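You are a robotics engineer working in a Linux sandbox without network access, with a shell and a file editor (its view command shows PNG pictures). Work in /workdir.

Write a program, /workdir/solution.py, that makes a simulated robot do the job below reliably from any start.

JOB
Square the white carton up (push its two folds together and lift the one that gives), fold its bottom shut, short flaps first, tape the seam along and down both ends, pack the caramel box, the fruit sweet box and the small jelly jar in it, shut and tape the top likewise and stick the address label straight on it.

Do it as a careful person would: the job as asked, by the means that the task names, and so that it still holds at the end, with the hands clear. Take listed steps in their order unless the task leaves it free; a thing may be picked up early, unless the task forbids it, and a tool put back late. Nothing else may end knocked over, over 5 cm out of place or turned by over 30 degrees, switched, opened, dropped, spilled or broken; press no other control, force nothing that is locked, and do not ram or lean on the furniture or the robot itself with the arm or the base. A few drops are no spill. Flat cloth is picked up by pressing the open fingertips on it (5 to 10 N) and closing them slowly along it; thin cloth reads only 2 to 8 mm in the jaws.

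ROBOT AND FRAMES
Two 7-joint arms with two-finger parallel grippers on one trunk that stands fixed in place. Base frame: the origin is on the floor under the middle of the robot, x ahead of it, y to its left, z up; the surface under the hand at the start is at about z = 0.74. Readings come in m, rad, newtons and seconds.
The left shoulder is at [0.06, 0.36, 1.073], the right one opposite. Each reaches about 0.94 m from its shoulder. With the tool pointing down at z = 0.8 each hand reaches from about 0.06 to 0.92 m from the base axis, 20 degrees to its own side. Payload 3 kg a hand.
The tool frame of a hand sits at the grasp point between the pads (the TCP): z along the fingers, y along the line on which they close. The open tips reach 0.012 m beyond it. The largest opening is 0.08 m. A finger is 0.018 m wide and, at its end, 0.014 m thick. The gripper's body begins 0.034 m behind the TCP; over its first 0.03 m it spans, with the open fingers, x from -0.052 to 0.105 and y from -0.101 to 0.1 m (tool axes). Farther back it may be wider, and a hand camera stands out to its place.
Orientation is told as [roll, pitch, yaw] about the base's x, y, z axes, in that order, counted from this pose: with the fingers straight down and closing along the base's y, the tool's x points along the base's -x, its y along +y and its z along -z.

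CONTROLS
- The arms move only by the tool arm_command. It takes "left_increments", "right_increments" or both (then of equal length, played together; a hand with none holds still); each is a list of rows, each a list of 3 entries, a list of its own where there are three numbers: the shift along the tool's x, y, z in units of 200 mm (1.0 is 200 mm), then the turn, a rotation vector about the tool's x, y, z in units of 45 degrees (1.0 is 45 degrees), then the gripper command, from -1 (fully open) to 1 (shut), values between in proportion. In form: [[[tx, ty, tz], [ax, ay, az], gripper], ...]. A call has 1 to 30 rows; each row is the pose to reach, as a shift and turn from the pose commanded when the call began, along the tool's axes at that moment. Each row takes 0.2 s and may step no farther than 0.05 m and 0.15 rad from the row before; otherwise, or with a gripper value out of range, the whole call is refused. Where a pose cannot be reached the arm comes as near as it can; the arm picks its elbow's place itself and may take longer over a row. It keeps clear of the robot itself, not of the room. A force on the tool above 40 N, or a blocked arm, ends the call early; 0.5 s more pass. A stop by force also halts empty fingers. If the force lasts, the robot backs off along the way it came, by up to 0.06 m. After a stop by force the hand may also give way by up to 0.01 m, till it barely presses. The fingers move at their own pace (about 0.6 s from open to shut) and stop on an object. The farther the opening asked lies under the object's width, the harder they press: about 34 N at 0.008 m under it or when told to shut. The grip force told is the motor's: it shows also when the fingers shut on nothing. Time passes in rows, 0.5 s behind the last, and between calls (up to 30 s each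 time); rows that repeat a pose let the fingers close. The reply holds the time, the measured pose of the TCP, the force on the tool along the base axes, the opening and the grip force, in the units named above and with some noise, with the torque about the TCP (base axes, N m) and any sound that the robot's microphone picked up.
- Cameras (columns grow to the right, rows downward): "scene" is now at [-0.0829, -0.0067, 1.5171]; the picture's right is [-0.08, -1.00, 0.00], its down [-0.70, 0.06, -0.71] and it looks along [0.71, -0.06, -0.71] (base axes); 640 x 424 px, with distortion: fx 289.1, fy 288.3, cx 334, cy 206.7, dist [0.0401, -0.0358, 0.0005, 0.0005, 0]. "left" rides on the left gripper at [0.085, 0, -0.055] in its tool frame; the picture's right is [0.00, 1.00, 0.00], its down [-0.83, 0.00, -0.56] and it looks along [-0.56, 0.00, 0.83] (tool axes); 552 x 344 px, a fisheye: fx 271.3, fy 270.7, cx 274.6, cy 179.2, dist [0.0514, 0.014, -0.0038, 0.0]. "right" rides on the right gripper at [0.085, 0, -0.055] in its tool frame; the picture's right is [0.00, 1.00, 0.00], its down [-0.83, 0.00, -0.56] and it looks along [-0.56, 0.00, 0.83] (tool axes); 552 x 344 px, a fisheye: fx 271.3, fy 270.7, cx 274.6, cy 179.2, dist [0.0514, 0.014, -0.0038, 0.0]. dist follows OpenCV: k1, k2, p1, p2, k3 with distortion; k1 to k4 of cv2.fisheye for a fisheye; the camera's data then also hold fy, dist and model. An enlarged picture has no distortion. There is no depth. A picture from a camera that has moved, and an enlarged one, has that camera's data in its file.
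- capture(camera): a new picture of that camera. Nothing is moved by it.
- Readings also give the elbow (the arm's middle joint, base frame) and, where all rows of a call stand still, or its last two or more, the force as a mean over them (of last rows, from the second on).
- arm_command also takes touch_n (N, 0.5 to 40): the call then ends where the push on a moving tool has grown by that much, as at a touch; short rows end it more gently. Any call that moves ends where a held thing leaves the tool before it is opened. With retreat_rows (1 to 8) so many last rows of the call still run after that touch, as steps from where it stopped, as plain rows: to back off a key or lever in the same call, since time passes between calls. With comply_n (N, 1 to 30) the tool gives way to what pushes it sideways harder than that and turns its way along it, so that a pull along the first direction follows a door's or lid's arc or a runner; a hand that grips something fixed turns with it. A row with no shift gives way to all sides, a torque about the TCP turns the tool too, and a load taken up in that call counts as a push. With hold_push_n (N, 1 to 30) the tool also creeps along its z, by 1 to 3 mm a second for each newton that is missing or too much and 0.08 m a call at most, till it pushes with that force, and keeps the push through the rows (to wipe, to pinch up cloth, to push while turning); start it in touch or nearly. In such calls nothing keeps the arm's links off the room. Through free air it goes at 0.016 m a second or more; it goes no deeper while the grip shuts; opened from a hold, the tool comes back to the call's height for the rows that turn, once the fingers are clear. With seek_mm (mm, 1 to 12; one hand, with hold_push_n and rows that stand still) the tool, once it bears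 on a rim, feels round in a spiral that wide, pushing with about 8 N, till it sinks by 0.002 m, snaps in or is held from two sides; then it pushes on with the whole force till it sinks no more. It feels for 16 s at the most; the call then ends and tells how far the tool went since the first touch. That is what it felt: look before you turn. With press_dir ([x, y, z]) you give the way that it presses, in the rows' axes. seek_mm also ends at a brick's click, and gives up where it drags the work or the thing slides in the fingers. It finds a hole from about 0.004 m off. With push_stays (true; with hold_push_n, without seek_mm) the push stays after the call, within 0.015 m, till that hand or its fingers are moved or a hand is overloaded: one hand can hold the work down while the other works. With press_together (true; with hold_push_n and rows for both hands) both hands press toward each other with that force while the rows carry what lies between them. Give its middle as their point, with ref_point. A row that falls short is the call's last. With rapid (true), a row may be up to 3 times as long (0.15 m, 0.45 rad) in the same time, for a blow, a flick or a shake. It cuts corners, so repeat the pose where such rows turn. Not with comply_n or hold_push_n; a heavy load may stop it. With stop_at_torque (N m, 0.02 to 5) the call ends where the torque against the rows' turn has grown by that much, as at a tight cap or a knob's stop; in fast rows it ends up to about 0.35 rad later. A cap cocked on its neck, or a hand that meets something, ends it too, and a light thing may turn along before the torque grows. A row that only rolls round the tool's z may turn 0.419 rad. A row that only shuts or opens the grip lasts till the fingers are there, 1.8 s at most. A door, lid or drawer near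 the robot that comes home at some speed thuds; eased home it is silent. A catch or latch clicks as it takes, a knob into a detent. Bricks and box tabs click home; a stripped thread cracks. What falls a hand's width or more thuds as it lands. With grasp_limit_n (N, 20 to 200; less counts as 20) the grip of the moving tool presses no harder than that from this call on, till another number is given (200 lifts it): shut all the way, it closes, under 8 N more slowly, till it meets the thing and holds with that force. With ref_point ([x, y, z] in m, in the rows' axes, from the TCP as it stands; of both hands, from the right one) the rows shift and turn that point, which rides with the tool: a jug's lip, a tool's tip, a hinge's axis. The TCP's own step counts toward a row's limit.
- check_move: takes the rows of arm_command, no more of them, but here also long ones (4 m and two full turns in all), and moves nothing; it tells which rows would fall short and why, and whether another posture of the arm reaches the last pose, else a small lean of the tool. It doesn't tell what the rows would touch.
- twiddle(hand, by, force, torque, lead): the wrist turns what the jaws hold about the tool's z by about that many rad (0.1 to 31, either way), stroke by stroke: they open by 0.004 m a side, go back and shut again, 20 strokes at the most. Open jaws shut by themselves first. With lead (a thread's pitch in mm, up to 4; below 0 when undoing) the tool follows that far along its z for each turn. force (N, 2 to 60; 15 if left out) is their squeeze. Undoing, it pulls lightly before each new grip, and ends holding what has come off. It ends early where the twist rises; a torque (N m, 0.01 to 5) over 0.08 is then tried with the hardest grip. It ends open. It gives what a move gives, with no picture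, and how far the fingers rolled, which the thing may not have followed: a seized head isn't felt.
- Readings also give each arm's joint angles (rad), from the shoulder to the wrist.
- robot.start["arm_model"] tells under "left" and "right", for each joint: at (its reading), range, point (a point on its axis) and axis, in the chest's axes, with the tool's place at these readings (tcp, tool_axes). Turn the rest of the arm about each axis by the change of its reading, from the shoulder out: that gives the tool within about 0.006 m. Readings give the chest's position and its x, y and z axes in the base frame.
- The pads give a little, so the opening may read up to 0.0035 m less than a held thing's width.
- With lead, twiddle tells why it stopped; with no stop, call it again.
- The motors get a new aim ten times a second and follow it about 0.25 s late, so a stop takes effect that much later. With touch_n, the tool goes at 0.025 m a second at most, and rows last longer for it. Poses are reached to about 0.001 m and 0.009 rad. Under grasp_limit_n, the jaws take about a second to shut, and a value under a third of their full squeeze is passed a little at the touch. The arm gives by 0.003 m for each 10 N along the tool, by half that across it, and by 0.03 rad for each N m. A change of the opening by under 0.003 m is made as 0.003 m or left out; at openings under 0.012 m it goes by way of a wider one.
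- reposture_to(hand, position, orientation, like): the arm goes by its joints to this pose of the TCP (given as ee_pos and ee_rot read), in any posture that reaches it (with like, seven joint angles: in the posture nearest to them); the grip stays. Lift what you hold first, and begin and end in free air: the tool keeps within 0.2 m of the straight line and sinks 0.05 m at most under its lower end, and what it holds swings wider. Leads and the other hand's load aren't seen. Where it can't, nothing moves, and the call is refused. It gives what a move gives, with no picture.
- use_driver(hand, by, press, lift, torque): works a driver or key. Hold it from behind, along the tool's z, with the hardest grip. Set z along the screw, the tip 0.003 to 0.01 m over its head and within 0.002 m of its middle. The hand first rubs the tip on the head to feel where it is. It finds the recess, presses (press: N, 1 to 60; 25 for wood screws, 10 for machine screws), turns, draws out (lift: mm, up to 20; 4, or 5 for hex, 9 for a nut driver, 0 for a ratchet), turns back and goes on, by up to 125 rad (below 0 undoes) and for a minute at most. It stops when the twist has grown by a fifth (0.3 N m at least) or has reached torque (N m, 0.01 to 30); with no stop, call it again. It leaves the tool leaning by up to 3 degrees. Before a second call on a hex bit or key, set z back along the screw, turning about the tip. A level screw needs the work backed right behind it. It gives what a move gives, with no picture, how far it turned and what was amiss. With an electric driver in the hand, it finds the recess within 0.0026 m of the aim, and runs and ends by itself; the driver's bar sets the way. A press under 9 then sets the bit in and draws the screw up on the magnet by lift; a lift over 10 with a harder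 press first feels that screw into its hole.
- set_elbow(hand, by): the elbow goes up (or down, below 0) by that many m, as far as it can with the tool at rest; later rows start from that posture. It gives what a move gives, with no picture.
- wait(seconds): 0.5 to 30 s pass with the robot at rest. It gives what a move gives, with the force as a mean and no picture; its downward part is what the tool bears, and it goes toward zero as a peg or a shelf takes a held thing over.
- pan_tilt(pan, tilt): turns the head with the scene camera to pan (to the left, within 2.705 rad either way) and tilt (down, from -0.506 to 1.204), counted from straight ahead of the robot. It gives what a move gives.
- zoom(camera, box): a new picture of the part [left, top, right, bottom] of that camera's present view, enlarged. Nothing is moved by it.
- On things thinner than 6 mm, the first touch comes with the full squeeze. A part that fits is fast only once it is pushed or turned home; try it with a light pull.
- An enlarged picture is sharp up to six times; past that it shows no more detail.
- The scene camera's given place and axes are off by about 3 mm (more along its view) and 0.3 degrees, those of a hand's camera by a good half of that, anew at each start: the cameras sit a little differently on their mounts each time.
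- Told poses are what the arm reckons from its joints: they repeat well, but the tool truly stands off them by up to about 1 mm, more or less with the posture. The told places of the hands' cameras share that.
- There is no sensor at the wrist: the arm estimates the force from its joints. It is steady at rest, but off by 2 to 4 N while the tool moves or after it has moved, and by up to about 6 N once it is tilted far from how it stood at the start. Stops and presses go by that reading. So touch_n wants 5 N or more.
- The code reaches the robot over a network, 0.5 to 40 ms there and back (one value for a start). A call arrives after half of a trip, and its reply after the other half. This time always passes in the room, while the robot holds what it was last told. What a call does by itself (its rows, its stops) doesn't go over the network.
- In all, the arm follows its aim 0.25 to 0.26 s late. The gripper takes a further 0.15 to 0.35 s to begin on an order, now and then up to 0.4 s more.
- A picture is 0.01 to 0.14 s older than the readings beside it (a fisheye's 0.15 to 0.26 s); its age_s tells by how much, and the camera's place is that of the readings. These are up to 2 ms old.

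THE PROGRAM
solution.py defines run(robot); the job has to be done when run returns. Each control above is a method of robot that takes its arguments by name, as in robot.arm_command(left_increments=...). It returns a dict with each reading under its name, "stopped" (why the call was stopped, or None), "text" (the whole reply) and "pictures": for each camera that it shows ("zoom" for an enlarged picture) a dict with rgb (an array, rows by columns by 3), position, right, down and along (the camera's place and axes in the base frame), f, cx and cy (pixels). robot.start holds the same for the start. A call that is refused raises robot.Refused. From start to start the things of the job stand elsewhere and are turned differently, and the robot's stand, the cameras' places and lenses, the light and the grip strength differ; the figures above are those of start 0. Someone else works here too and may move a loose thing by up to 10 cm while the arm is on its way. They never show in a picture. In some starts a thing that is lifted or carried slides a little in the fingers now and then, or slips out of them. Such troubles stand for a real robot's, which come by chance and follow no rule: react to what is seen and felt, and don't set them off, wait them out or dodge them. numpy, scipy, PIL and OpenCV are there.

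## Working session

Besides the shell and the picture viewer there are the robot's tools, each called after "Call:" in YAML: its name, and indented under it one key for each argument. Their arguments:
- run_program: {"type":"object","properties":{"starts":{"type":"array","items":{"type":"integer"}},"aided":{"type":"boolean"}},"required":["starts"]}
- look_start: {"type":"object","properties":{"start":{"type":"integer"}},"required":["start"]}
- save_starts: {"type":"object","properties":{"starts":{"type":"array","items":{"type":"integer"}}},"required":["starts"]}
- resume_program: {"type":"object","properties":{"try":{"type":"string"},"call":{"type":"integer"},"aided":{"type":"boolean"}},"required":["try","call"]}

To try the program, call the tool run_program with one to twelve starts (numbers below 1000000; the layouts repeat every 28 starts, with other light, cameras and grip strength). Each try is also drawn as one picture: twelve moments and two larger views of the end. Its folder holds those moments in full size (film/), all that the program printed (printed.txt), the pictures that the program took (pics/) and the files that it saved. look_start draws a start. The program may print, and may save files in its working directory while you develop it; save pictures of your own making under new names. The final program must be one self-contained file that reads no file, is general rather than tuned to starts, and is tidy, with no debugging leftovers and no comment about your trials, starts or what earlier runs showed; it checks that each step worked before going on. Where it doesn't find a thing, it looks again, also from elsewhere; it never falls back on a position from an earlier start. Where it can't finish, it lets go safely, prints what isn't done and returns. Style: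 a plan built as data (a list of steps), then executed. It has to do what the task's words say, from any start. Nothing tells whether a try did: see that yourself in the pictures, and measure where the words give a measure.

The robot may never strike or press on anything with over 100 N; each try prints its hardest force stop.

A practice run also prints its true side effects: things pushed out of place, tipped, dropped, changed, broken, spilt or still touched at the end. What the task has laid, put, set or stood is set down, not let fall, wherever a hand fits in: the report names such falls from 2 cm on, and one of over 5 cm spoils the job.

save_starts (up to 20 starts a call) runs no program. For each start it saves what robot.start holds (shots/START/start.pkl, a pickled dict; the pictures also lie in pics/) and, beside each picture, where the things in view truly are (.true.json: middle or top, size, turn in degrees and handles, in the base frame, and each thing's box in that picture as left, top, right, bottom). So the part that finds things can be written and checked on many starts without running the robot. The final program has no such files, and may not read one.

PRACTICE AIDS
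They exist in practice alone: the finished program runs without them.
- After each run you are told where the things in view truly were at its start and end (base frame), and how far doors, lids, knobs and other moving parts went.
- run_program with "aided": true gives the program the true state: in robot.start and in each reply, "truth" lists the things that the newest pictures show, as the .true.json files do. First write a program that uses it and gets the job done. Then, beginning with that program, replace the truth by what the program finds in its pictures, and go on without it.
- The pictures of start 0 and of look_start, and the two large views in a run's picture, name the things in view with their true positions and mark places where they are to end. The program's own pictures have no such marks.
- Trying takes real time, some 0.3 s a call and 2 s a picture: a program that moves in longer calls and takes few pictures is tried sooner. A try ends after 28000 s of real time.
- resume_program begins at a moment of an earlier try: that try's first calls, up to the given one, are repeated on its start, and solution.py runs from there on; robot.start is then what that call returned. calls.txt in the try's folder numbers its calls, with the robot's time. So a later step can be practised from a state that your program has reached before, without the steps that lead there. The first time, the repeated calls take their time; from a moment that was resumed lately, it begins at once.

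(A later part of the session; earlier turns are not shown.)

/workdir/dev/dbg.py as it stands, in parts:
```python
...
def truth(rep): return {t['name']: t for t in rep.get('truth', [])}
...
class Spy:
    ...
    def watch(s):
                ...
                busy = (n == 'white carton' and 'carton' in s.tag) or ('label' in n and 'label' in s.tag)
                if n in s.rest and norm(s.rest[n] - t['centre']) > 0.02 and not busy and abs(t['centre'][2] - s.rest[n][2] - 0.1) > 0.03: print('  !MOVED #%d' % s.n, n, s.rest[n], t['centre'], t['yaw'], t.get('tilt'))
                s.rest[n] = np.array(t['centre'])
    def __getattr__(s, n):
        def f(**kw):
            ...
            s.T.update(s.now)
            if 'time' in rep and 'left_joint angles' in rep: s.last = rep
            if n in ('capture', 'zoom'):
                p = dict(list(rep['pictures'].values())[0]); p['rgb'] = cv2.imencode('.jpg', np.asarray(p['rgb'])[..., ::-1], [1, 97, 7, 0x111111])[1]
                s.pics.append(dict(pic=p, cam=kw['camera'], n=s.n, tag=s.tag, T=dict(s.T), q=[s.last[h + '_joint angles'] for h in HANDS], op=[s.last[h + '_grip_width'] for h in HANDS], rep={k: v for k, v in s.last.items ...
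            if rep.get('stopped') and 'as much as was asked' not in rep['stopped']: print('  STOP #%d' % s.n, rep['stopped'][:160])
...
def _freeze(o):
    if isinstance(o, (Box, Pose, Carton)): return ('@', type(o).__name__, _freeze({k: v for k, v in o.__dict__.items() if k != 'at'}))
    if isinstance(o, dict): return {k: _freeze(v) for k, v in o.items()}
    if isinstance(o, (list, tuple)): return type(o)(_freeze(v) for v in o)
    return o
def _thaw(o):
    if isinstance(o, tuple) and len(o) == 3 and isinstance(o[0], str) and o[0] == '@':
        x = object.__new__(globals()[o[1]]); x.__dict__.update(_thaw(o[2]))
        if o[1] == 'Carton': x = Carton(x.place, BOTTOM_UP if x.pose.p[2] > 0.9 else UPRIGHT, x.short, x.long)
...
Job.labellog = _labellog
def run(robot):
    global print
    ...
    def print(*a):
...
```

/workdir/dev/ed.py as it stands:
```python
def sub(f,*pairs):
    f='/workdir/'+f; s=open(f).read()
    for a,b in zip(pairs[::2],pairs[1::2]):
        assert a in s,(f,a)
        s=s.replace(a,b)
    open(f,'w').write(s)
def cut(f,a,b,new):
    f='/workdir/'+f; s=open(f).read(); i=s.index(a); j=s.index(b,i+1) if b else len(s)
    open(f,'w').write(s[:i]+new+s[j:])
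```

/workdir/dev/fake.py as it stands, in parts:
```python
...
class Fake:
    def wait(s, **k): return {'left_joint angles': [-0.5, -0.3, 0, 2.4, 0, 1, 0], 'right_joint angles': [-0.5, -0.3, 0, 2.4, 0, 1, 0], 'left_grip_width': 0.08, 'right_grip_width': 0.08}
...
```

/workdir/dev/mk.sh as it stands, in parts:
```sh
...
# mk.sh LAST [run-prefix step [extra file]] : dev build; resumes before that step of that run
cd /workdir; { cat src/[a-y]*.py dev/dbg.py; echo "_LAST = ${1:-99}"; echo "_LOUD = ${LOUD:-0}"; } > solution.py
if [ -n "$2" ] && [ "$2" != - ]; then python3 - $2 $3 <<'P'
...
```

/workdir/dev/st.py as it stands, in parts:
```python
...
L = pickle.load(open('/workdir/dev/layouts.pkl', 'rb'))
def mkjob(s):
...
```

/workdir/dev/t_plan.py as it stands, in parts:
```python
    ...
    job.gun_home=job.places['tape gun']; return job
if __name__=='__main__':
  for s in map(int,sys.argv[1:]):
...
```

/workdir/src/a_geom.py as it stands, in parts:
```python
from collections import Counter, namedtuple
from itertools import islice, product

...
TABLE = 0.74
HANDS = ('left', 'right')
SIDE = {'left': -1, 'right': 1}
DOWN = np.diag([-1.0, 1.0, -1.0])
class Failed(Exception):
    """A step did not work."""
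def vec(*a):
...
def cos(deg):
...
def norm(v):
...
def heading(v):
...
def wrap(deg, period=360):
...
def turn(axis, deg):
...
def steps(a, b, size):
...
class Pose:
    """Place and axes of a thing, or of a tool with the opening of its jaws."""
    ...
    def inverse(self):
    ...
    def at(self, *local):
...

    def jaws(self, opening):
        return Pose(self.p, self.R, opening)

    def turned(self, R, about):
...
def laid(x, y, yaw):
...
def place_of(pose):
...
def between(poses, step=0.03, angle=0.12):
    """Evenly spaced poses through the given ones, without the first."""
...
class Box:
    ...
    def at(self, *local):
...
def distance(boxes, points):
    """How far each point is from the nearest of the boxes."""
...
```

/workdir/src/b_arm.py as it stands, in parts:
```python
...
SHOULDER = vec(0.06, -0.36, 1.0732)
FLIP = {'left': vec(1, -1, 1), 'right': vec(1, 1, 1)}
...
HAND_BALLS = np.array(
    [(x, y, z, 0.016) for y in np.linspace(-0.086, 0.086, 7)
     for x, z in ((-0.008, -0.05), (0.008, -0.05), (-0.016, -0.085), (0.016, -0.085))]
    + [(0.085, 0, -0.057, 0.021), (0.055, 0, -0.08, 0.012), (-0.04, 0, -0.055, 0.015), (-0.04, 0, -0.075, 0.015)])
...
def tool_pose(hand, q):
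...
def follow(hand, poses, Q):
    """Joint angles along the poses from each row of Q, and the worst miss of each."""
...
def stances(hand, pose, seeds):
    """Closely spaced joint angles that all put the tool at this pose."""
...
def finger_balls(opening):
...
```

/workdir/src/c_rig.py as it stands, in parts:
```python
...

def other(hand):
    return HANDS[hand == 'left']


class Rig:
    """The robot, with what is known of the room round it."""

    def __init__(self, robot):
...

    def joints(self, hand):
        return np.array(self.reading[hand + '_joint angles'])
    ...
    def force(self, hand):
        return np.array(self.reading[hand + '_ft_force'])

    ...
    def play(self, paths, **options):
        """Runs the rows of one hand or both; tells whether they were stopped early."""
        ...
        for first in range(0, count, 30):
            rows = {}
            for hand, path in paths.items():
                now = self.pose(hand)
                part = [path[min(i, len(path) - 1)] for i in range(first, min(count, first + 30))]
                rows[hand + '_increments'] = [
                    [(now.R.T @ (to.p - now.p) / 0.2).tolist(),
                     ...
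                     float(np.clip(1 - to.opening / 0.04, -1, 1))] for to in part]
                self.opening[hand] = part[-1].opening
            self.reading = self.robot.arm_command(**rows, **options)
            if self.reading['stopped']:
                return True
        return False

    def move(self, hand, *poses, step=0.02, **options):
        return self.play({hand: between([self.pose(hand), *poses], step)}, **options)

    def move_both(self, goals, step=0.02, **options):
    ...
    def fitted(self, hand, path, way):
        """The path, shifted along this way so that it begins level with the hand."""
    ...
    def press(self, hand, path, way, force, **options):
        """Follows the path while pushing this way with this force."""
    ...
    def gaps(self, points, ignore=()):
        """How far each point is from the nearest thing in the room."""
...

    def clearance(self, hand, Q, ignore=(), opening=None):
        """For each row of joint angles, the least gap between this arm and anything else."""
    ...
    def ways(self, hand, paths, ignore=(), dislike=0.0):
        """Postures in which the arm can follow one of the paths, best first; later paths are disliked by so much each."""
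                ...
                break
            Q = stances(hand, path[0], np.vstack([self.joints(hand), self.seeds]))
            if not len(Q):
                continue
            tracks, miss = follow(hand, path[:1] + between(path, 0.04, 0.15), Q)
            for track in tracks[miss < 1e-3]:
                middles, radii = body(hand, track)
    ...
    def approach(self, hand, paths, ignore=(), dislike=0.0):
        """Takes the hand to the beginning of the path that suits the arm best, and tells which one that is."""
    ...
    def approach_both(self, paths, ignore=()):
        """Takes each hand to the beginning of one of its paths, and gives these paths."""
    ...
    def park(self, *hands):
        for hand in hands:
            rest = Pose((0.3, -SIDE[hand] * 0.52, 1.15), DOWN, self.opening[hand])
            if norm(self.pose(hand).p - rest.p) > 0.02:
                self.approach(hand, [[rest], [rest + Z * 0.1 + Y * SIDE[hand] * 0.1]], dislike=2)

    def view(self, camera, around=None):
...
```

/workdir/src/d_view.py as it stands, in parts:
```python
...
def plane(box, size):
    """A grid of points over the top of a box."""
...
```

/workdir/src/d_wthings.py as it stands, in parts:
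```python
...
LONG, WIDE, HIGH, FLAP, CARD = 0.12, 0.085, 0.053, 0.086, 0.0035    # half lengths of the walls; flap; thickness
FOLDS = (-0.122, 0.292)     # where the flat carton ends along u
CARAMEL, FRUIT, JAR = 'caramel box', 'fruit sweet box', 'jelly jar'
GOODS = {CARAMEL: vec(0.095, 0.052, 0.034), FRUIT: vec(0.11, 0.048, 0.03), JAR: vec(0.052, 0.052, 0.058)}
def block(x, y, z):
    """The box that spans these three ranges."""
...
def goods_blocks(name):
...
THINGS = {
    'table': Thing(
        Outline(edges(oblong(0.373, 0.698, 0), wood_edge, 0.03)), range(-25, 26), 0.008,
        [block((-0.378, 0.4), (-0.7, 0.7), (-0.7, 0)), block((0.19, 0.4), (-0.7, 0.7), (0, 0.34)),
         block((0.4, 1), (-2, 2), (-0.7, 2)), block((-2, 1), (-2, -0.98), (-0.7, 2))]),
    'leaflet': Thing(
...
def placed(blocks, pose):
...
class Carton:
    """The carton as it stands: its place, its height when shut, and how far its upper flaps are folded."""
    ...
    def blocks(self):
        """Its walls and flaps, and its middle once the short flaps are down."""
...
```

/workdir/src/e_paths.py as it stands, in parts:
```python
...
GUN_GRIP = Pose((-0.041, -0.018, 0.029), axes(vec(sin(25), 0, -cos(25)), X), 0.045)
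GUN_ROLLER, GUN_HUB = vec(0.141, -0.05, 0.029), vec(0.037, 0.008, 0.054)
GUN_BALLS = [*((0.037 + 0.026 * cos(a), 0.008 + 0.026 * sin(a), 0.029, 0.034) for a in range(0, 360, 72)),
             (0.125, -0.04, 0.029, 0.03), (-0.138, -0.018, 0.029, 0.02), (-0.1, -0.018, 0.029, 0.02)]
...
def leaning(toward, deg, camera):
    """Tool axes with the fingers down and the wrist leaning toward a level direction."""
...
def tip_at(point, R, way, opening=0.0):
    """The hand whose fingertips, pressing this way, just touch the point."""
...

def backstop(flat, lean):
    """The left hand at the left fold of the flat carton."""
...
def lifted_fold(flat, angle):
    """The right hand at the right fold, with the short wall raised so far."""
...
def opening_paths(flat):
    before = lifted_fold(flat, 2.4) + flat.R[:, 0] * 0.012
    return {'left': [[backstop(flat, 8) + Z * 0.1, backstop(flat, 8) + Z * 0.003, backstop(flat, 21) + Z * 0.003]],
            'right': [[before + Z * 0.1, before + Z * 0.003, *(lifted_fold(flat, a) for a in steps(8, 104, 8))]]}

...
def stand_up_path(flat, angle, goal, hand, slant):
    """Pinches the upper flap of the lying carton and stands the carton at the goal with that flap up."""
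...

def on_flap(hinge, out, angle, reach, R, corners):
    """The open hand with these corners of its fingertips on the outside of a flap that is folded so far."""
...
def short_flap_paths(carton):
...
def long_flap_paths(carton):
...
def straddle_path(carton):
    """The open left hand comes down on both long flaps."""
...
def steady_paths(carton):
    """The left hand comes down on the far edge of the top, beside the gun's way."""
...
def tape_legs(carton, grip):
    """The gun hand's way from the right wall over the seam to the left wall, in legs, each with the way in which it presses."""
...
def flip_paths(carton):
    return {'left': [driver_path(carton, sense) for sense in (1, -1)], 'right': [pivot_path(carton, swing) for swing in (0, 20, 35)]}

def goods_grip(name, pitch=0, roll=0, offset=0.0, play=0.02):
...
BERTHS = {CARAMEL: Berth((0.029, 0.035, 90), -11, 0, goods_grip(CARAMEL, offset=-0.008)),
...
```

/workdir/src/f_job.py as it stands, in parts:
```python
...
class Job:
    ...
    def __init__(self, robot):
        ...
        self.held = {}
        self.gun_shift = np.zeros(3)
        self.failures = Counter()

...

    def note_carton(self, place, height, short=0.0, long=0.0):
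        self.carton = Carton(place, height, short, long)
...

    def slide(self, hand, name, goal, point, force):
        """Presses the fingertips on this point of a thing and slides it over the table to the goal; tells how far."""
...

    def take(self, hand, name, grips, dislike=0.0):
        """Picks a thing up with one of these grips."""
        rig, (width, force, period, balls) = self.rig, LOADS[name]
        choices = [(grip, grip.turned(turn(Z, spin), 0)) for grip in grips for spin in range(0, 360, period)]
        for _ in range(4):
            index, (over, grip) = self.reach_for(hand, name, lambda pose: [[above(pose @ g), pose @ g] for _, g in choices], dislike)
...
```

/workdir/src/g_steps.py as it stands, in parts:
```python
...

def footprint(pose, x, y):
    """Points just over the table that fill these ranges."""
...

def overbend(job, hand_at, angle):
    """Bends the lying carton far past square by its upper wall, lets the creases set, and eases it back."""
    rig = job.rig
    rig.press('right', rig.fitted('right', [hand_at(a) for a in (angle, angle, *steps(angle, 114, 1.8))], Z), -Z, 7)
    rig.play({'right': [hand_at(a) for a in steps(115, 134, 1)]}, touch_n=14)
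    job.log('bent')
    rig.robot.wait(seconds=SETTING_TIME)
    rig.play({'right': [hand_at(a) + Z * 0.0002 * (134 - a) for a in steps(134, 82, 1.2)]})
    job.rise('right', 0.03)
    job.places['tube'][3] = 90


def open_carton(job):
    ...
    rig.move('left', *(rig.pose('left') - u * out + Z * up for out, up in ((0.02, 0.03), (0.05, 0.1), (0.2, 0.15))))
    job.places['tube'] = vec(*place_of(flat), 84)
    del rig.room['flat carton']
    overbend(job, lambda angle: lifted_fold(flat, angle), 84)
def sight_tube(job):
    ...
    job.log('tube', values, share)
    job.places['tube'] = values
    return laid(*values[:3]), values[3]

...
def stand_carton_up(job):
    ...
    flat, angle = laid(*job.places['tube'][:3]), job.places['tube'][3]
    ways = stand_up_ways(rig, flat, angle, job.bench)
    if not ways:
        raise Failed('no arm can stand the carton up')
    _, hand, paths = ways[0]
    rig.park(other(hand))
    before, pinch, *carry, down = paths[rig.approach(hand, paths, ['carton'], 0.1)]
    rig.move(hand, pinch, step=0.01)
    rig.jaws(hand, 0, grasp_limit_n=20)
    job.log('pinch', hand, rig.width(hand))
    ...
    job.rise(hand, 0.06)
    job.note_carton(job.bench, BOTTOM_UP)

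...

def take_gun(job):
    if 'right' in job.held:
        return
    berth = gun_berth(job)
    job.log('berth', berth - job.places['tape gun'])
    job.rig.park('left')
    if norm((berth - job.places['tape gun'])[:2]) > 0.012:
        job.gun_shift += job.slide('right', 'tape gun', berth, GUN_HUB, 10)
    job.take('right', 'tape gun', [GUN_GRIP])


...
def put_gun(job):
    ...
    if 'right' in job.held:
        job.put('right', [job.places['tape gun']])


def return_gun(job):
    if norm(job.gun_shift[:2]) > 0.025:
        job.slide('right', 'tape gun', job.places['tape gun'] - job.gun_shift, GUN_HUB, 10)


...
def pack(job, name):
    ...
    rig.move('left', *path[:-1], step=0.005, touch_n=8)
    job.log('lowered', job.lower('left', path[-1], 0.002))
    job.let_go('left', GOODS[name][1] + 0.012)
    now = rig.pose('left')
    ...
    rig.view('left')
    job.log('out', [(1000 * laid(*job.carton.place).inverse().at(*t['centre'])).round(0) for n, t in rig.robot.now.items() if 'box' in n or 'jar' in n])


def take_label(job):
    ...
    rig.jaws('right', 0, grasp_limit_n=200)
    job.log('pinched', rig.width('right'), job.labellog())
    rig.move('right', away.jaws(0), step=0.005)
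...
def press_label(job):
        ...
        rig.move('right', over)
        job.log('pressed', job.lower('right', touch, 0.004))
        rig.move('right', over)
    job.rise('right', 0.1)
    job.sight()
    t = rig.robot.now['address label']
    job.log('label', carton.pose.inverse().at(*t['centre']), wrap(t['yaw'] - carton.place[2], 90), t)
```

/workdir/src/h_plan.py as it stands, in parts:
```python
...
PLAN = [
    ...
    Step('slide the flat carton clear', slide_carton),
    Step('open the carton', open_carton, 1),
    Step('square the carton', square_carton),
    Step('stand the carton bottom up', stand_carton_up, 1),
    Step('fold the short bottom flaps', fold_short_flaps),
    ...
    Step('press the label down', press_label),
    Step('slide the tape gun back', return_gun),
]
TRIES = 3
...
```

```bash
cd /workdir && export OMP_NUM_THREADS=1 && python3 - <<'E'
exec(open('dev/ed.py').read())
sub('src/a_geom.py',"from itertools","from copy import copy\nfrom itertools",
"""    def jaws(self, opening):""","""    def all(self, points):
        return np.array(points)[:, :3] @ self.R.T + self.p

    def jaws(self, opening):""")
sub('src/c_rig.py',"""def other(hand):
    return HANDS[hand == 'left']
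""","""def other(hand):
    return HANDS[hand == 'left']


def rest(hand):
    return Pose((0.3, -SIDE[hand] * 0.52, 1.15), DOWN)
""",
"""            rest = Pose((0.3, -SIDE[hand] * 0.52, 1.15), DOWN, self.opening[hand])
            if norm(self.pose(hand).p - rest.p) > 0.02:
                self.approach(hand, [[rest], [rest + Z * 0.1 + Y * SIDE[hand] * 0.1]], dislike=2)
""","""            goal = rest(hand).jaws(self.opening[hand])
            if norm(self.pose(hand).p - goal.p) > 0.02:
                self.approach(hand, [[goal], [goal + Z * 0.1 + Y * SIDE[hand] * 0.1]], dislike=2)
""",
"""    def joints(self, hand):""","""    def imagine(self, without=(), load=(), **things):
        \"\"\"The robot in a room that lacks some things and has others, with this load in its right hand.\"\"\"
        rig = copy(self)
        rig.room = {name: boxes for name, boxes in self.room.items() if name not in without} | things
        rig.load = {'left': [], 'right': list(load)}
        return rig

    def joints(self, hand):""",
"""            rows = {}
""","""            rows, ends = {}, {}
""",
"""                self.opening[hand] = part[-1].opening
""","""                self.opening[hand], ends[hand] = part[-1].opening, part[-1].p
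""",
"""                return True
        return False

    def move(""","""                return True
            if 'out of reach' in self.reading['text'] and max(norm(self.pose(hand).p - ends[hand]) for hand in ends) > 0.012:
                raise Failed('an arm cannot follow its path')
        return False

    def move(""",
"""    def clearance(self""","""    def hand_gap(self, hand, poses, ignore=()):
        \"\"\"The least gap between the hand with its load and the room at these poses.\"\"\"
        balls = np.vstack([HAND_BALLS, finger_balls(poses[0].opening) + self.load[hand]])
        return (self.gaps(np.array([pose.all(balls) for pose in poses]), ignore) - balls[:, 3]).min()

    def clearance(self""",
"""            Q = stances(hand, path[0], np.vstack([self.joints(hand), self.seeds]))
            if not len(Q):
                continue
            tracks, miss = follow(hand, path[:1] + between(path, 0.04, 0.15), Q)
""","""            poses = path[:1] + between(path, 0.04, 0.15)
            if self.hand_gap(hand, poses, ignore) < 0:
                continue
            Q = stances(hand, path[0], np.vstack([self.joints(hand), self.seeds]))
            if not len(Q):
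                continue
            tracks, miss = follow(hand, poses, Q)
""")
cut('src/f_job.py','    def slide(self','    def take(self','''    def drag(self, hand, path, force):
        """Presses the fingertips on a thing and slides it along over the table."""
        rig, (_, start, end, away) = self.rig, path
        rig.move(hand, start + Z * 0.015)
        self.lower(hand, start, 0.012, 6)
        rig.press(hand, [rig.pose(hand)] * 4, -Z, force)
        rig.press(hand, between([rig.pose(hand), *rig.fitted(hand, [end], Z)], 0.006, 0.03), -Z, force)
        rig.move(hand, away)

    def slide(self, hand, name, goal, point, force):
        """Drags a thing by this point of it till it lies at the goal."""
        for tried in range(5):
            _, path = self.reach_for(hand, name, lambda pose: drag_paths(pose, laid(*goal), point), 0.02)
            if norm(path[2].p - path[1].p) < 0.008 + 0.002 * tried and abs(wrap(self.places[name][2] - goal[2])) < 3 + tried:
                return
            self.drag(hand, path, force)
            self.note(name, goal)
        raise Failed('the %s does not slide along' % name)

''')
sub('src/f_job.py',"""        self.gun_shift = np.zeros(3)
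""","""        self.layout = None
""",
"""        choices = [(grip, grip.turned(turn(Z, spin), 0)) for grip in grips for spin in range(0, 360, period)]
""","""        choices = [(grip, grip.turned(turn(Z, spin + skew), 0).jaws(0.08 if skew else grip.opening))
                   for skew in skews for grip in grips for spin in range(0, 360, period)]
""",
'''    def take(self, hand, name, grips, dislike=0.0):
        """Picks a thing up with one of these grips."""''','''    def take(self, hand, name, grips, dislike=0.0, skews=(0,)):
        """Picks a thing up with one of these grips; jaws that come down askew turn it as they shut."""''')
sub('src/e_paths.py','''def backstop(''','''def drag_paths(pose, goal, point):
    """The open fingertips come down on this point of a thing and take it to the goal."""
    touches = [tip_at(vec(*point), leaning(out, lean, -out), -Z, 0.06)
               for lean in (0, 25) for a in range(0, 360, 45) for out in [turn(Z, a) @ X]]
    return [[pose @ t + Z * 0.16, pose @ t + Z * 0.003, goal @ t + Z * 0.003, goal @ t + Z * 0.16] for t in touches]


def backstop(''')
cut('src/g_steps.py','def footprint(','def overbend(','''# Where the carton is opened and where it stands; where the gun lay, where it can be gripped and where it waits; the room for all this.
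Layout = namedtuple('Layout', 'flat bench home berth parking needed')


def footprint(place, x, y):
    """Points just over the table that fill these ranges."""
    return plane(placed([block(x, y, (0.01, 0.01))], laid(*place))[0], 0.02).reshape(-1, 3)


def survey(job):
    job.search(*list(THINGS)[1:])


def gun_fits(rig, place):
    """Whether the gun can lie at this place with room for the hand round its handle."""
    pose = laid(*place)
    balls = np.vstack([[(*GUN_GRIP.at(*ball[:3]), ball[3] + 0.014) for ball in HAND_BALLS], GUN_BALLS])
    return ((rig.gaps(pose.all(balls), ['table', 'tape gun']) > balls[:, 3]).all()
            and (distance(rig.room['table'], pose.all(GUN_BALLS) - Z * 0.2) < -0.04).all()
            and bool(rig.ways('right', [[above(pose @ GUN_GRIP), pose @ GUN_GRIP]], ['arm', 'table', 'tape gun'])))


def gun_berth(rig, near, reach=0.1):
    """The nearest place at which the gun fits."""
    for shift in sorted(product(steps(-reach, 0.1, 0.01), steps(-reach, 0.1, 0.01), [0]), key=norm):
        if gun_fits(rig, near + shift):
            return near + shift
    raise Failed('there is no room to grip the tape gun')


def swept(rig, **ways):
    """The balls that the arms sweep low over the table along these ways."""
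    balls = np.vstack([np.c_[middles.reshape(-1, 3), np.tile(radii, len(middles))]
                       for hand, way in ways.items() for middles, radii in [rig.balls(hand, way.track, way.opening)]])
    return balls[balls[:, 2] - balls[:, 3] < TABLE + 0.08]


def rehearse(rig, place):
    """How awkward the work is with the carton at this place, and the room that the arms need before it is packed."""
    gun, stages = carried(GUN_BALLS, GUN_GRIP), []
    for height in (BOTTOM_UP, UPRIGHT):
        bare, half, shut = (Carton(place, height, *flaps) for flaps in ((0, 0), (90, 0), (90, 90)))
        legs = [path for path, _ in tape_legs(shut, GUN_GRIP)]
        if height == BOTTOM_UP:
            stages += [(shut, [], flip_paths(shut))]
        else:
            stages += [(bare, [], {'left': [packing_path(bare, name, BERTHS[name].grip)], 'right': [[rest('right')]]}) for name in GOODS]
        stages += [(shut, gun, {'left': [path[1:] for path in steady_paths(shut)], 'right': [sum(legs, [])]}),
                   (shut, gun, {'left': [straddle_path(shut)], 'right': [sum(legs[:4], [])]}),
                   (half, [], long_flap_paths(half)), (bare, [], short_flap_paths(bare))]
    cost, needed = 0, []
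    for carton, load, paths in stages:
        trial = rig.imagine(['gun'] if load else [], load, carton=carton.blocks())
        pairs = trial.pairs(paths, ['carton'])
        if not pairs:
            return np.inf, None
        cost += pairs[0].cost
        if carton.height == BOTTOM_UP:
            needed.append(swept(trial, left=pairs[0].left, right=pairs[0].right))
    return cost, np.vstack(needed)


def choose_bench(job, rig, berth):
    """Where the carton is to stand, where the gun is to wait meanwhile, and the room that the arms need."""
    table = laid(*job.places['table'])
    benches = [vec(*table.at(depth - 0.373, y, 0)[:2], yaw)
               for depth, y, yaw in product((0.105, 0.125, 0.145), steps(-0.4, 0.4, 0.025), (-49, -53, -57, -61))]

    def oddness(place):
        return norm((place - (0.57, 0.35 * place[0] - 0.165, -56)) / (0.08, 0.06, 8))

    benches = sorted((b for b in benches if b[1] < min(0.11, 0.8 * b[0] - 0.37)), key=oddness)
    found = []
    for bother, room in ((0, rig.imagine(gun=placed(THINGS['tape gun'].blocks, laid(*berth)))), (1, rig)):
        if min((cost for cost, *_ in found), default=np.inf) > 10:
            free = (b for b in benches if room.gaps(footprint(b, (-0.13, 0.13), (-0.09, 0.09)), ['table']).min() > 0.04
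                    and (bother or gun_fits(rig.imagine(carton=Carton(b - 0.015 * Y, BOTTOM_UP).blocks()), berth)))
            rated = ((cost + bother, b, bother, needed) for b in islice(free, 16) for cost, needed in [rehearse(room, b)] if cost < np.inf)
            found += islice(rated, 2)
    if not found:
        raise Failed('there is no place where both arms can work on the carton')
    _, bench, bother, needed = min(found, key=lambda option: option[0])
    job.log('benches', [round(float(f[0]), 1) for f in found])
    if not bother:
        return bench, berth, needed
    work = (placed([block((-0.2, 0.28), (-0.11, 0.11), (0, 0.3))], laid(*bench))
            + placed([block((-0.2, 0.09), (-0.07, 0.07), (0, 0.08))], laid(*job.places['label'])))
    return bench, gun_berth(rig.imagine(work=work), berth, 0.45), needed


def plan_places(job):
    """Chooses where the carton is opened and where it stands for the rest of the work."""
    rig, table, lying = job.rig.imagine([*GOODS, 'flat carton']), laid(*job.places['table']), job.places['flat carton']
    berth = gun_berth(rig, job.places['tape gun'])
    bench, parking, needed = choose_bench(job, rig.imagine(['tape gun']), berth)
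    later = rig.imagine(['tape gun'], gun=placed(THINGS['tape gun'].blocks, laid(*parking)))

    def gap(place):
        return rig.gaps(footprint(place, FOLDS, (-0.14, 0.14)), ['table']).min()

    least = min(0.012, gap(lying)) - 0.004
    flats = [vec(*table.at(depth - 0.373, y, 0)[:2], lying[2] + yaw)
             for depth, y, yaw in product(steps(0.11, 0.25, 0.02), steps(-0.1, 0.36, 0.015), (0, -8, 8, -16))]
    for flat in sorted([lying, *flats], key=lambda place: norm((place - lying) / (1, 1, 100))):
        paths, passed = opening_paths(laid(*flat)), [lying + (flat - lying) * k for k in steps(0, 1, 0.1)]
        if rig.hand_gap('right', paths['right'][0], ['table']) > 0.04 and min(map(gap, passed)) > least:
            for pair, (_, hand, way) in product(rig.pairs(paths)[:1], stand_up_ways(later, laid(*flat), 90, bench)[:1]):
                if pair.cost < 1.5 and way.cost < 1.2:
                    points = np.vstack([footprint(place, FOLDS, (-0.14, 0.14)) for place in passed[::5]]
                                       + [footprint(flat, (-0.26, 0), (-0.11, 0.11)), footprint(bench, (-0.24, 0.2), (-0.12, 0.12))])
                    job.layout = Layout(flat, bench, job.places['tape gun'], berth, parking, np.vstack(
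                        [needed, swept(rig, left=pair.left), swept(rig, **{hand: way}), np.c_[points, 0 * points[:, 0]]]))
                    job.log('places', flat.round(2), bench.round(2), (berth - job.layout.home)[:2].round(2), (parking - berth)[:2].round(2), round(pair.cost, 1), hand, round(way.cost, 1))
                    return
    raise Failed('there is no room to open the carton')


def stand_up_ways(rig, flat, angle, bench):
    """The best way of each hand that can stand the carton up, the better one first."""
    return sorted((way.cost, hand, way) for hand in HANDS
                  for way in rig.ways(hand, stand_up_paths(flat, angle, bench, hand), ['arm', 'carton'], 0.1)[:1])


def clear_goods(job):
    """Sets aside the goods that lie in the way, or so far off or so near another that they could not be packed from there."""
    rig, table, needed = job.rig, laid(*job.places['table']), job.layout.needed

    def suits(name, place, margin):
        length, width, _ = GOODS[name] / 2
        return (norm(place[:2] - (SHOULDER * FLIP['left'])[:2]) < 0.77 - margin
                and rig.gaps(footprint(place, (-length, length), (-width, width)), ['table', name]).min() > 0.025 + margin
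                and (distance(placed(goods_blocks(name), laid(*place)), needed[:, :3]) > needed[:, 3] + margin).all())

    for name in (JAR, CARAMEL, FRUIT):
        if not suits(name, job.places[name], 0.015):
            slants = product((0, 22, -22, 45), (0,) if name == JAR else (0, 12, -12))
            grips = [goods_grip(name, pitch, roll, offset, play)
                     for pitch, roll in sorted(slants, key=lambda s: abs(s[0]) + 4 * abs(s[1])) for play in (0.02, 0.01)
                     for offset in ((0,) if name == JAR else (0, 0.025, -0.025))]
            spots = [vec(*table.at(x, y, 0)[:2], heading(table.R[:, 0]) + yaw)
                     for x, y, yaw in product(steps(-0.3, 0.1, 0.025), steps(0.1, 0.64, 0.025), (0, 45, -45))]
            spots = list(islice((s for s in sorted(spots, key=lambda s: norm((s - job.places[name])[:2])) if suits(name, s, 0.03)), 12))
            job.log('spots', name, len(spots), spots[:1])
            if not spots:
                raise Failed('there is no room to set the %s aside' % name)
            job.take('left', name, grips, 0.02, (0,) if name == JAR else (0, 28, -28))
            job.put('left', [spot + (0, 0, flip) for spot in spots for flip in (0, 180)])


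def slide_carton(job):
    if 'tube' not in job.places:
        job.slide('left', 'flat carton', job.layout.flat, (0.085, 0, 0.012), 7)


''')
sub('src/g_steps.py',"""    rig.play({'right': [hand_at(a) for a in steps(115, 134, 1)]}, touch_n=14)
    job.log('bent')
    rig.robot.wait(seconds=SETTING_TIME)
    rig.play({'right': [hand_at(a) + Z * 0.0002 * (134 - a) for a in steps(134, 82, 1.2)]})
""","""    angle = 114
    for _ in range(4):
        if angle < 130:
            rig.play({'right': [pose - Z * 0.001 for pose in rig.fitted('right', [hand_at(a) for a in steps(angle, 134, 1)], Z)]}, touch_n=14)
            angle = min(range(110, 135), key=lambda a: norm((hand_at(a).p - rig.pose('right').p)[:2]))
            job.log('bent', angle, (rig.pose('right').p - hand_at(angle).p)[2])
    rig.robot.wait(seconds=SETTING_TIME)
    rig.play({'right': rig.fitted('right', [hand_at(a) + Z * 0.0002 * (angle - a) for a in steps(angle, 82, 1.2)], Z)})
""",
"""    rig = job.rig
    rig.approach_both(opening_paths""","""    if 'tube' in job.places:
        return
    rig = job.rig
    rig.approach_both(opening_paths""",
"""    ways = stand_up_ways(rig, flat, angle, job.bench)
""","""    ways = stand_up_ways(rig, flat, angle, job.layout.bench)
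""",
"""    _, hand, paths = ways[0]
""","""    hand = ways[0][1]
    paths = stand_up_paths(flat, angle, job.layout.bench, hand)
""","job.note_carton(job.bench,","job.note_carton(job.layout.bench,",
"""    berth = gun_berth(job)
    job.log('berth', berth - job.places['tape gun'])
    job.rig.park('left')
    if norm((berth - job.places['tape gun'])[:2]) > 0.012:
        job.gun_shift += job.slide('right', 'tape gun', berth, GUN_HUB, 10)
    job.take('right', 'tape gun', [GUN_GRIP])
""","""    slide_gun(job, gun_berth(job.rig, job.places['tape gun']))
    job.take('right', 'tape gun', [GUN_GRIP])


def carry_gun(job, goal):
    if 'right' in job.held or norm((goal - job.places['tape gun'])[:2]) > 0.025:
        take_gun(job)
        job.put('right', [goal])


def free_gun(job):
    slide_gun(job, job.layout.berth)


def park_gun(job):
    carry_gun(job, job.layout.parking)
""",
"def take_gun(job):","""def slide_gun(job, goal):
    job.rig.park('left')
    if norm((goal - job.places['tape gun'])[:2]) > 0.012:
        job.slide('right', 'tape gun', goal, GUN_HUB, 10)


def take_gun(job):""",
"job.put('right', [job.places['tape gun']])","job.put('right', [job.layout.parking, job.places['tape gun']])",
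"""def return_gun(job):
    if norm(job.gun_shift[:2]) > 0.025:
        job.slide('right', 'tape gun', job.places['tape gun'] - job.gun_shift, GUN_HUB, 10)
""","""def shift_parcel(job):
    \"\"\"Slides the finished carton to the left if it stands where the gun belongs.\"\"\"
    rig, left = job.rig, laid(*job.places['table']).R[:, 1]
    for _ in range(4):
        carton = job.carton
        by = next((by for by in steps(0, 0.3, 0.02) if gun_fits(
            rig.imagine(carton=Carton(carton.place + left * by, UPRIGHT, 90, 90).blocks()), job.layout.berth)), None)
        if not by:
            return
        rig.park('right')
        paths = drag_paths(carton.pose, carton.pose + left * (by + 0.03), (0, -0.045, 0))[2::4]
        job.drag('left', paths[rig.approach('left', paths, ['carton'], 0.1)], 12)
        job.note_carton(carton.place + left * (by + 0.03), UPRIGHT, 92, 90)
        job.sight(['left'])
    raise Failed('the carton does not slide along')


def fetch_gun(job):
    if norm(job.layout.parking - job.layout.berth) > 0:
        carry_gun(job, job.layout.berth)


def return_gun(job):
    slide_gun(job, job.layout.home)
""")
sub('src/e_paths.py','''def on_flap(''','''def stand_up_paths(flat, angle, goal, hand):
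    return [stand_up_path(flat, angle, goal, hand, slant) for slant in (0, 15, -15)]


def on_flap(''')
sub('src/h_plan.py',"""    Step('square the carton', square_carton),
""","""    Step('slide the tape gun clear of the feeder', free_gun),
    Step('set the tape gun aside', park_gun),
    Step('square the carton', square_carton),
""","""    Step('slide the tape gun back', return_gun),
""","""    Step('slide the parcel aside', shift_parcel),
    Step('fetch the tape gun', fetch_gun),
    Step('slide the tape gun back', return_gun),
""")
sub('dev/dbg.py',"""    if isinstance(o, dict): return {k: _freeze""","""    if isinstance(o, Layout): return ('@L', list(o))
    if isinstance(o, dict): return {k: _freeze""","""def _thaw(o):
""","""def _thaw(o):
    if isinstance(o, tuple) and len(o) == 2 and isinstance(o[0], str) and o[0] == '@L': return Layout(*o[1])
""")
E
grep -n "room\['carton'\]" src/*.py | cut -c1-200
```

```text
src/f_job.py:34:        self.rig.room['carton'] = self.carton.blocks()
src/g_steps.py:219:    rig.room['carton'] = placed([block((-0.135, 0.13 + 2 * WIDE * max(0, cos(guess[3]))), (-0.14, 0.14), (0, 0.18))], laid(*guess[:3]))
```

```bash
cd /workdir && export OMP_NUM_THREADS=1 && python3 - <<'E'
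exec(open('dev/ed.py').read())
sub('src/f_job.py',"""    def note_carton(""","""    def note_tube(self, x, y, yaw, angle):
        self.places['tube'] = vec(x, y, yaw, angle)
        self.rig.room['carton'] = placed([block((-0.135, 0.13 + 2 * WIDE * max(0, cos(angle))), (-0.14, 0.14), (0, 0.18))], laid(x, y, yaw))

    def note_carton(""")
sub('src/g_steps.py',"""    rig.room['carton'] = placed([block((-0.135, 0.13 + 2 * WIDE * max(0, cos(guess[3]))), (-0.14, 0.14), (0, 0.18))], laid(*guess[:3]))
""","","""    job.places['tube'] = values
""","""    job.note_tube(*values)
""","""    job.places['tube'] = vec(*place_of(flat), 84)
""","""    job.note_tube(*place_of(flat), 90)
""","""    job.places['tube'][3] = 90
""","",
"""    job.log('lowered', job.lower('left', path[-1], 0.002))
""","""    high = job.lower('left', path[-1], 0.002)
    job.log('lowered', high)
""",
"""    job.log('out', [(1000 * laid(*job.carton.place).inverse().at(*t['centre'])).round(0) for n, t in rig.robot.now.items() if 'box' in n or 'jar' in n])
""","""    job.log('out', job.goodslog())
""",
"""        job.log('pressed', job.lower('right', touch, 0.004))
""","""        job.lower('right', touch, 0.004)
""",
"""    t = rig.robot.now['address label']
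    job.log('label', carton.pose.inverse().at(*t['centre']), wrap(t['yaw'] - carton.place[2], 90), t)
""","""    job.log('label', job.stucklog())
""")
sub('dev/dbg.py',"def run(robot):","""Job.goodslog = lambda job: [(n[0], *(1000 * laid(*job.carton.place).inverse().at(*t['centre'])).round().astype(int).tolist(), t.get('tilt')) for n, t in job.rig.robot.now.items() if 'box' in n or 'jar' in n]
Job.stucklog = lambda job: [((1000 * job.carton.pose.inverse().at(*t['centre'])).round(), round(wrap(t['yaw'] - job.carton.place[2], 90), 1), t.get('tilt')) for n, t in job.rig.robot.now.items() if n == 'address label']
def run(robot):""",
"abs(t['centre'][2] - s.rest[n][2] - 0.1) > 0.03","abs(t['centre'][2] - s.rest[n][2] - 0.1) > 0.03")
E
cat > dev/dry.py <<'E'
# kinematic dry run with perfect perception: python3 dev/dry.py layouts...
exec(open('/workdir/dev/st.py').read())
class Dry:
    Refused = KeyError
    def __init__(s):
        s.q = {'left': vec(0.113, -0.248, 0.145, 2.403, 0.044, 0.983, 0.229), 'right': vec(0.257, 0.113, 0.099, 2.033, -0.014, 0.995, 0.361)}; s.w = {h: 0.08 for h in HANDS}; s.n = 0; s.tag = ''; s.now = {}
    def wait(s, **k):
        s.n += 1; r = {'stopped': None, 'text': ''}
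        for h in HANDS:
            p = tool_pose(h, s.q[h])
            r.update({h + '_joint angles': s.q[h], h + '_grip_width': s.w[h], h + '_ee_pos': p.p, h + '_ee_rot': Rotation.from_matrix(p.R @ DOWN).as_euler('xyz'), h + '_ft_force': np.zeros(3), h + '_torque': np.zeros(3)})
        return r
    def check_move(s, **k): return {'text': ''}
    def reposture_to(s, hand, like, **k): s.q[hand] = np.array(like); return s.wait()
    def arm_command(s, **k):
        for h in HANDS:
            rows = k.get(h + '_increments')
            if rows and not (s.tag == 'open the carton' and k.get('touch_n') == 8):
                p = last = tool_pose(h, s.q[h]); P = [p @ Pose(np.array(t) * 0.2, Rotation.from_rotvec(np.array(a) * 45, degrees=True).as_matrix()) for t, a, g in rows]
                for x in P:
                    if norm(x.p - last.p) > 0.05 or Rotation.from_matrix(last.R.T @ x.R).magnitude() > 0.15: s.out.append('ROW!%s' % s.tag)
                    last = x
                tr, miss = follow(h, P, s.q[h][None]); s.q[h] = tr[0, -1]
                if miss[0] > 0.004: s.out.append('MISS %s %s %.3f' % (s.tag, h, miss[0]))
                w = (1 - rows[-1][2]) * 0.04
                if w > 0: s.w[h] = w
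                elif 'grasp_limit_n' in k:
                    near = [n for n in LOADS if n in s.job.rig.room and distance(s.job.rig.room[n], p.p[None])[0] < 0.005]
                    s.w[h] = LOADS[near[0]].width if near else 0.003
        return s.wait()
Rig.view = lambda s, *a: s.views.setdefault(a[0])
def fit(views, model, guess, *a): return np.array(guess, float), 1.0
def _find(job, name, *a): job.note(name, job.places.get(name, job.truth[name])); return True
Job.find = _find
for n in ('gunlog', 'labellog', 'goodslog', 'stucklog'): setattr(Job, n, lambda j: '')
exec(open('/workdir/dev/dry_stubs.py').read())
def dry(s, last=99):
    r = Dry(); job = r.job = Job(r); job.truth = {{'gun': 'tape gun'}.get(n, n): p for n, p in L[s % 28].items()}; out = r.out = []
    if s >= 28:
        g = np.random.default_rng(s); job.truth = {n: p + g.normal(0, 1, 3) * (0.004, 0.004, 0.7) for n, p in job.truth.items()}
    job.log = lambda *a: out.append(' '.join(' '.join(map(str, a[1:])).split())) if a[0] in ('places', 'benches') else out.append(a[1][0].upper()) if a[0] == 'spots' else None
    t = time.time()
    for step in PLAN[:last + 1]:
        r.tag = step.what; t1 = time.time()
        if step.action.__name__ in SKIP: continue
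        try: step.action(job, *step.arguments)
        except Failed as e: out.append('FAILED %s: %s %s' % (step.what, e, [f.name for f in _tb.extract_tb(e.__traceback__)][2:6])); break
        if time.time() - t1 > 15: out.append('(%s %.0fs)' % (step.what[:9], time.time() - t1))
    print(s, *out, '#%d %.0fs' % (r.n, time.time() - t), flush=True)
    return job
if __name__ == '__main__':
    for s in map(int, sys.argv[1:]): dry(s, int(os.environ.get('LAST', 99)))
E
echo "SKIP = ['check_tape']" > dev/dry_stubs.py
cat > dev/dry.sh <<'E'
#!/bin/bash
cd /workdir; export OMP_NUM_THREADS=1; echo "$@" | tr ' ' '\n' | xargs -P2 -n1 python3 dev/dry.py 2>&1 | tail -40 | sort -n | cut -c1-260
E
chmod +x dev/dry.sh; dev/dry.sh 0 5
```

```text
0 [9.7, 9.7] [ 0.65 0.17 -77. ] [ 0.59 0.06 -57. ] [-0.02 0.02] [0. 0.] 0.7 left 0.5 J C F FAILED open the carton: the fold does not give [] #62 17s
5 [13.3, 12.8] FAILED choose where to work: there is no room to open the carton [] #4 78s
```

```bash
cd /workdir && export OMP_NUM_THREADS=1 && python3 - <<'E'
exec(open('dev/ed.py').read())
sub('dev/dry.py',"""            if rows and not (s.tag == 'open the carton' and k.get('touch_n') == 8):
""","""            if rows:
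                if s.tag == 'open the carton' and k.get('touch_n') == 8: rows = rows[:len(rows) // 2]
""")
E
cat > /tmp/t4.py <<'E'
exec(open('/workdir/dev/st.py').read())
job=mkjob(int(sys.argv[1]))
op=Rig.pairs; row=[]
def pairs(s,*a):
    P=op(s,*a); row.append('%.1f'%P[0].cost if P else '--'); return P
Rig.pairs=pairs
orh=rehearse
def rehearse(rig,b):
    row.clear(); r=orh(rig,b); print(b.round(3),'gun' in rig.room,*row); return r
osu=stand_up_ways; cnt=[0]
def stand_up_ways(rig,flat,*a):
    r=osu(rig,flat,*a); cnt[0]+=1
    if cnt[0]<6: print(place_of(flat),row[-1],[(round(c,1),h) for c,h,w in r])
    return r
job.log=print
try: plan_places(job)
except Failed as e: print(e,cnt)
E
python3 /tmp/t4.py 5 | cut -c1-170
```

```text
[  0.648   0.063 -57.   ] False --
[  0.642   0.087 -57.   ] False --
[  0.648   0.063 -53.   ] False --
[  0.642   0.087 -53.   ] False --
[  0.653   0.038 -57.   ] False --
[  0.648   0.063 -61.   ] False --
[  0.653   0.038 -53.   ] False --
[  0.642   0.087 -61.   ] False --
[  0.667   0.067 -57.   ] False --
[  0.662   0.092 -57.   ] False --
[  0.667   0.067 -53.   ] False 1.1 1.6 0.5 1.1 0.7 0.8 0.7 0.6 2.2 0.6 1.1 0.8
[  0.662   0.092 -53.   ] False 1.1 1.7 0.5 1.1 0.7 0.8 0.7 0.6 2.1 0.6 0.9 0.7
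benches [12.8, 12.5]
[  0.5715   0.4163 -60.    ] -- [(np.float64(1.1), 'left')]
[  0.5681   0.4307 -60.    ] -- [(np.float64(1.2), 'left')]
[  0.5818   0.4491 -60.    ] -- [(np.float64(1.1), 'left')]
[  0.5648   0.4452 -60.    ] -- [(np.float64(1.2), 'left')]
[  0.5852   0.4346 -68.    ] -- [(np.float64(1.5), 'left')]
there is no room to open the carton [160]
```

```bash
cd /workdir && export OMP_NUM_THREADS=1 && python3 - <<'E'
exec(open('dev/ed.py').read())
cut('src/g_steps.py','def choose_bench(','def stand_up_ways(','''def choose_bench(rig, table, berth):
    """The best of the likely places for the standing carton: how awkward it is, the room that it needs, and the place."""
    benches = [vec(*table.at(depth - 0.373, y, 0)[:2], yaw)
               for depth, y, yaw in product((0.105, 0.125, 0.145), steps(-0.4, 0.4, 0.025), (-49, -53, -57, -61))]
    benches.sort(key=lambda place: norm((place - (0.57, 0.35 * place[0] - 0.165, -56)) / (0.08, 0.06, 8)))
    free = (place for place in benches if place[1] < min(0.12, 0.8 * place[0] - 0.37)
            and rig.gaps(footprint(place, (-0.13, 0.13), (-0.09, 0.09)), ['table']).min() > 0.04
            and ('tape gun' not in rig.room or gun_fits(rig.imagine(carton=Carton(place - 0.015 * Y, BOTTOM_UP).blocks()), berth)))
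    rated = ((*rehearse(rig, place), place) for place in islice(free, 24))
    return min(islice((option for option in rated if option[0] < np.inf), 2), key=lambda option: option[0], default=(np.inf, None, None))


def choose_flat(job, rig, bench, berth):
    """The nearest place at which the flat carton can be opened and from which it can be stood up, and the room that this needs."""
    table, lying = laid(*job.places['table']), job.places['flat carton']

    def area(place):
        return footprint(place, FOLDS, (-0.14, 0.14))

    def gap(place):
        return job.rig.gaps(area(place), ['table', 'flat carton', *GOODS]).min()

    flats = [vec(*table.at(depth - 0.373, y, 0)[:2], lying[2] + yaw)
             for depth, y, yaw in product(steps(0.11, 0.25, 0.02), steps(-0.1, 0.36, 0.015), (0, -8, 8, -16))]
    for flat in sorted([lying, *flats], key=lambda place: norm((place - lying) / (1, 1, 100))):
        paths, passed = opening_paths(laid(*flat)), [lying + (flat - lying) * k for k in steps(0, 1, 0.1)]
        if (rig.hand_gap('right', paths['right'][0], ['table']) > 0.04 and distance(gun_blocks(berth), area(flat)).min() > 0.025
                and min(map(gap, passed)) > min(0.012, gap(lying)) - 0.004):
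            for pair in rig.pairs(paths)[:1]:
                for cost, hand, way in stand_up_ways(rig, laid(*flat), 90, bench)[:1]:
                    if pair.cost < 1.5 and cost < 1.2:
                        job.log('benches', round(pair.cost, 1), hand, round(way.cost, 1))
                        points = np.vstack([*map(area, passed[::5]), footprint(flat, (-0.26, 0), (-0.11, 0.11)),
                                            footprint(bench, (-0.24, 0.2), (-0.12, 0.12))])
                        return flat, [swept(rig, left=pair.left), swept(rig, **{hand: way}), np.c_[points, np.zeros(len(points))]]
    return None, None


def plan_places(job):
    """Chooses where to work; with the gun left near its own place if that is not too awkward, else with the gun set aside."""
    rig, home = job.rig.imagine([*GOODS, 'flat carton', 'tape gun']), job.places['tape gun']
    berth = parking = gun_berth(rig, home)
    for aside in (False, True):
        room = rig if aside else rig.imagine(**{'tape gun': gun_blocks(berth)})
        cost, needed, bench = choose_bench(room, laid(*job.places['table']), berth)
        job.log('benches', round(cost, 1))
        if cost < (np.inf if aside else 11):
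            if aside:
                work = (placed([block((-0.2, 0.28), (-0.11, 0.11), (0, 0.3))], laid(*bench))
                        + placed([block((-0.2, 0.09), (-0.07, 0.5), (0, 0.08))], laid(*job.places['label'])))
                parking = gun_berth(rig.imagine(work=work), berth, 0.5)
            flat, more = choose_flat(job, rig.imagine(**{'tape gun': gun_blocks(parking)}), bench, berth)
            if more:
                job.layout = Layout(flat, bench, home, berth, parking, np.vstack([needed, *more]))
                job.log('places', flat.round(2), bench.round(2), (berth - home)[:2].round(2), (parking - berth)[:2].round(2))
                return
    raise Failed('there is no place where both arms can work on the carton')


''')
sub('src/g_steps.py',"rig.imagine(['gun'] if load","rig.imagine(['tape gun'] if load",
"def gun_fits(","""def gun_blocks(place):
    return placed(THINGS['tape gun'].blocks, laid(*place))


def gun_fits(""")
sub('src/e_paths.py',"for swing in (0, 20, 35)]","for swing in (0, 20, -20, 35)]",
"backstop(flat, 21) + Z * 0.003]],","backstop(flat, 21) + Z * 0.003, aside]],",
"steps(8, 104, 8))]]}","steps(8, 134, 8))]]}",
"""    before = lifted_fold(flat, 2.4) + flat.R[:, 0] * 0.012
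""","""    before, aside = lifted_fold(flat, 2.4) + flat.R[:, 0] * 0.012, backstop(flat, 21) - flat.R[:, 0] * 0.2 + Z * 0.15
""")
sub('src/h_plan.py',"""    Step('open the carton', open_carton, 1),
""","","""    Step('square the carton'""","""    Step('open the carton', open_carton, 3),
    Step('square the carton'""")
sub('src/g_steps.py',"""def free_gun(job):
    slide_gun(job, job.layout.berth)
""","""def free_gun(job):
    if norm((job.places['tape gun'] - job.layout.berth)[:2]) < 0.15:
        slide_gun(job, job.layout.berth)
""")
E
time dev/dry.sh 0 5 12 21
```

```text
0 9.7 0.8 left 0.5 [ 0.65 0.19 -77. ] [ 0.59 0.06 -57. ] [-0.02 0.02] [0. 0.] J C F FAILED open the carton: the fold does not give [] #74 18s
5 inf 10.2 FAILED choose where to work: there is no place where both arms can work on the carton [] #4 40s
12 inf 9.7 FAILED choose where to work: there is no place where both arms can work on the carton [] #4 74s
21 inf 9.6 1.4 right 0.6 [ 0.57 0.33 -82. ] [ 0.59 0.05 -53. ] [-0.03 0.06] [ 0.05 -0.36] (choose wh 16s) J C F FAILED open the carton: the fold does not give [] #90 22s
real	1m33.231s
user	2m34.560s
sys	0m0.339s
```

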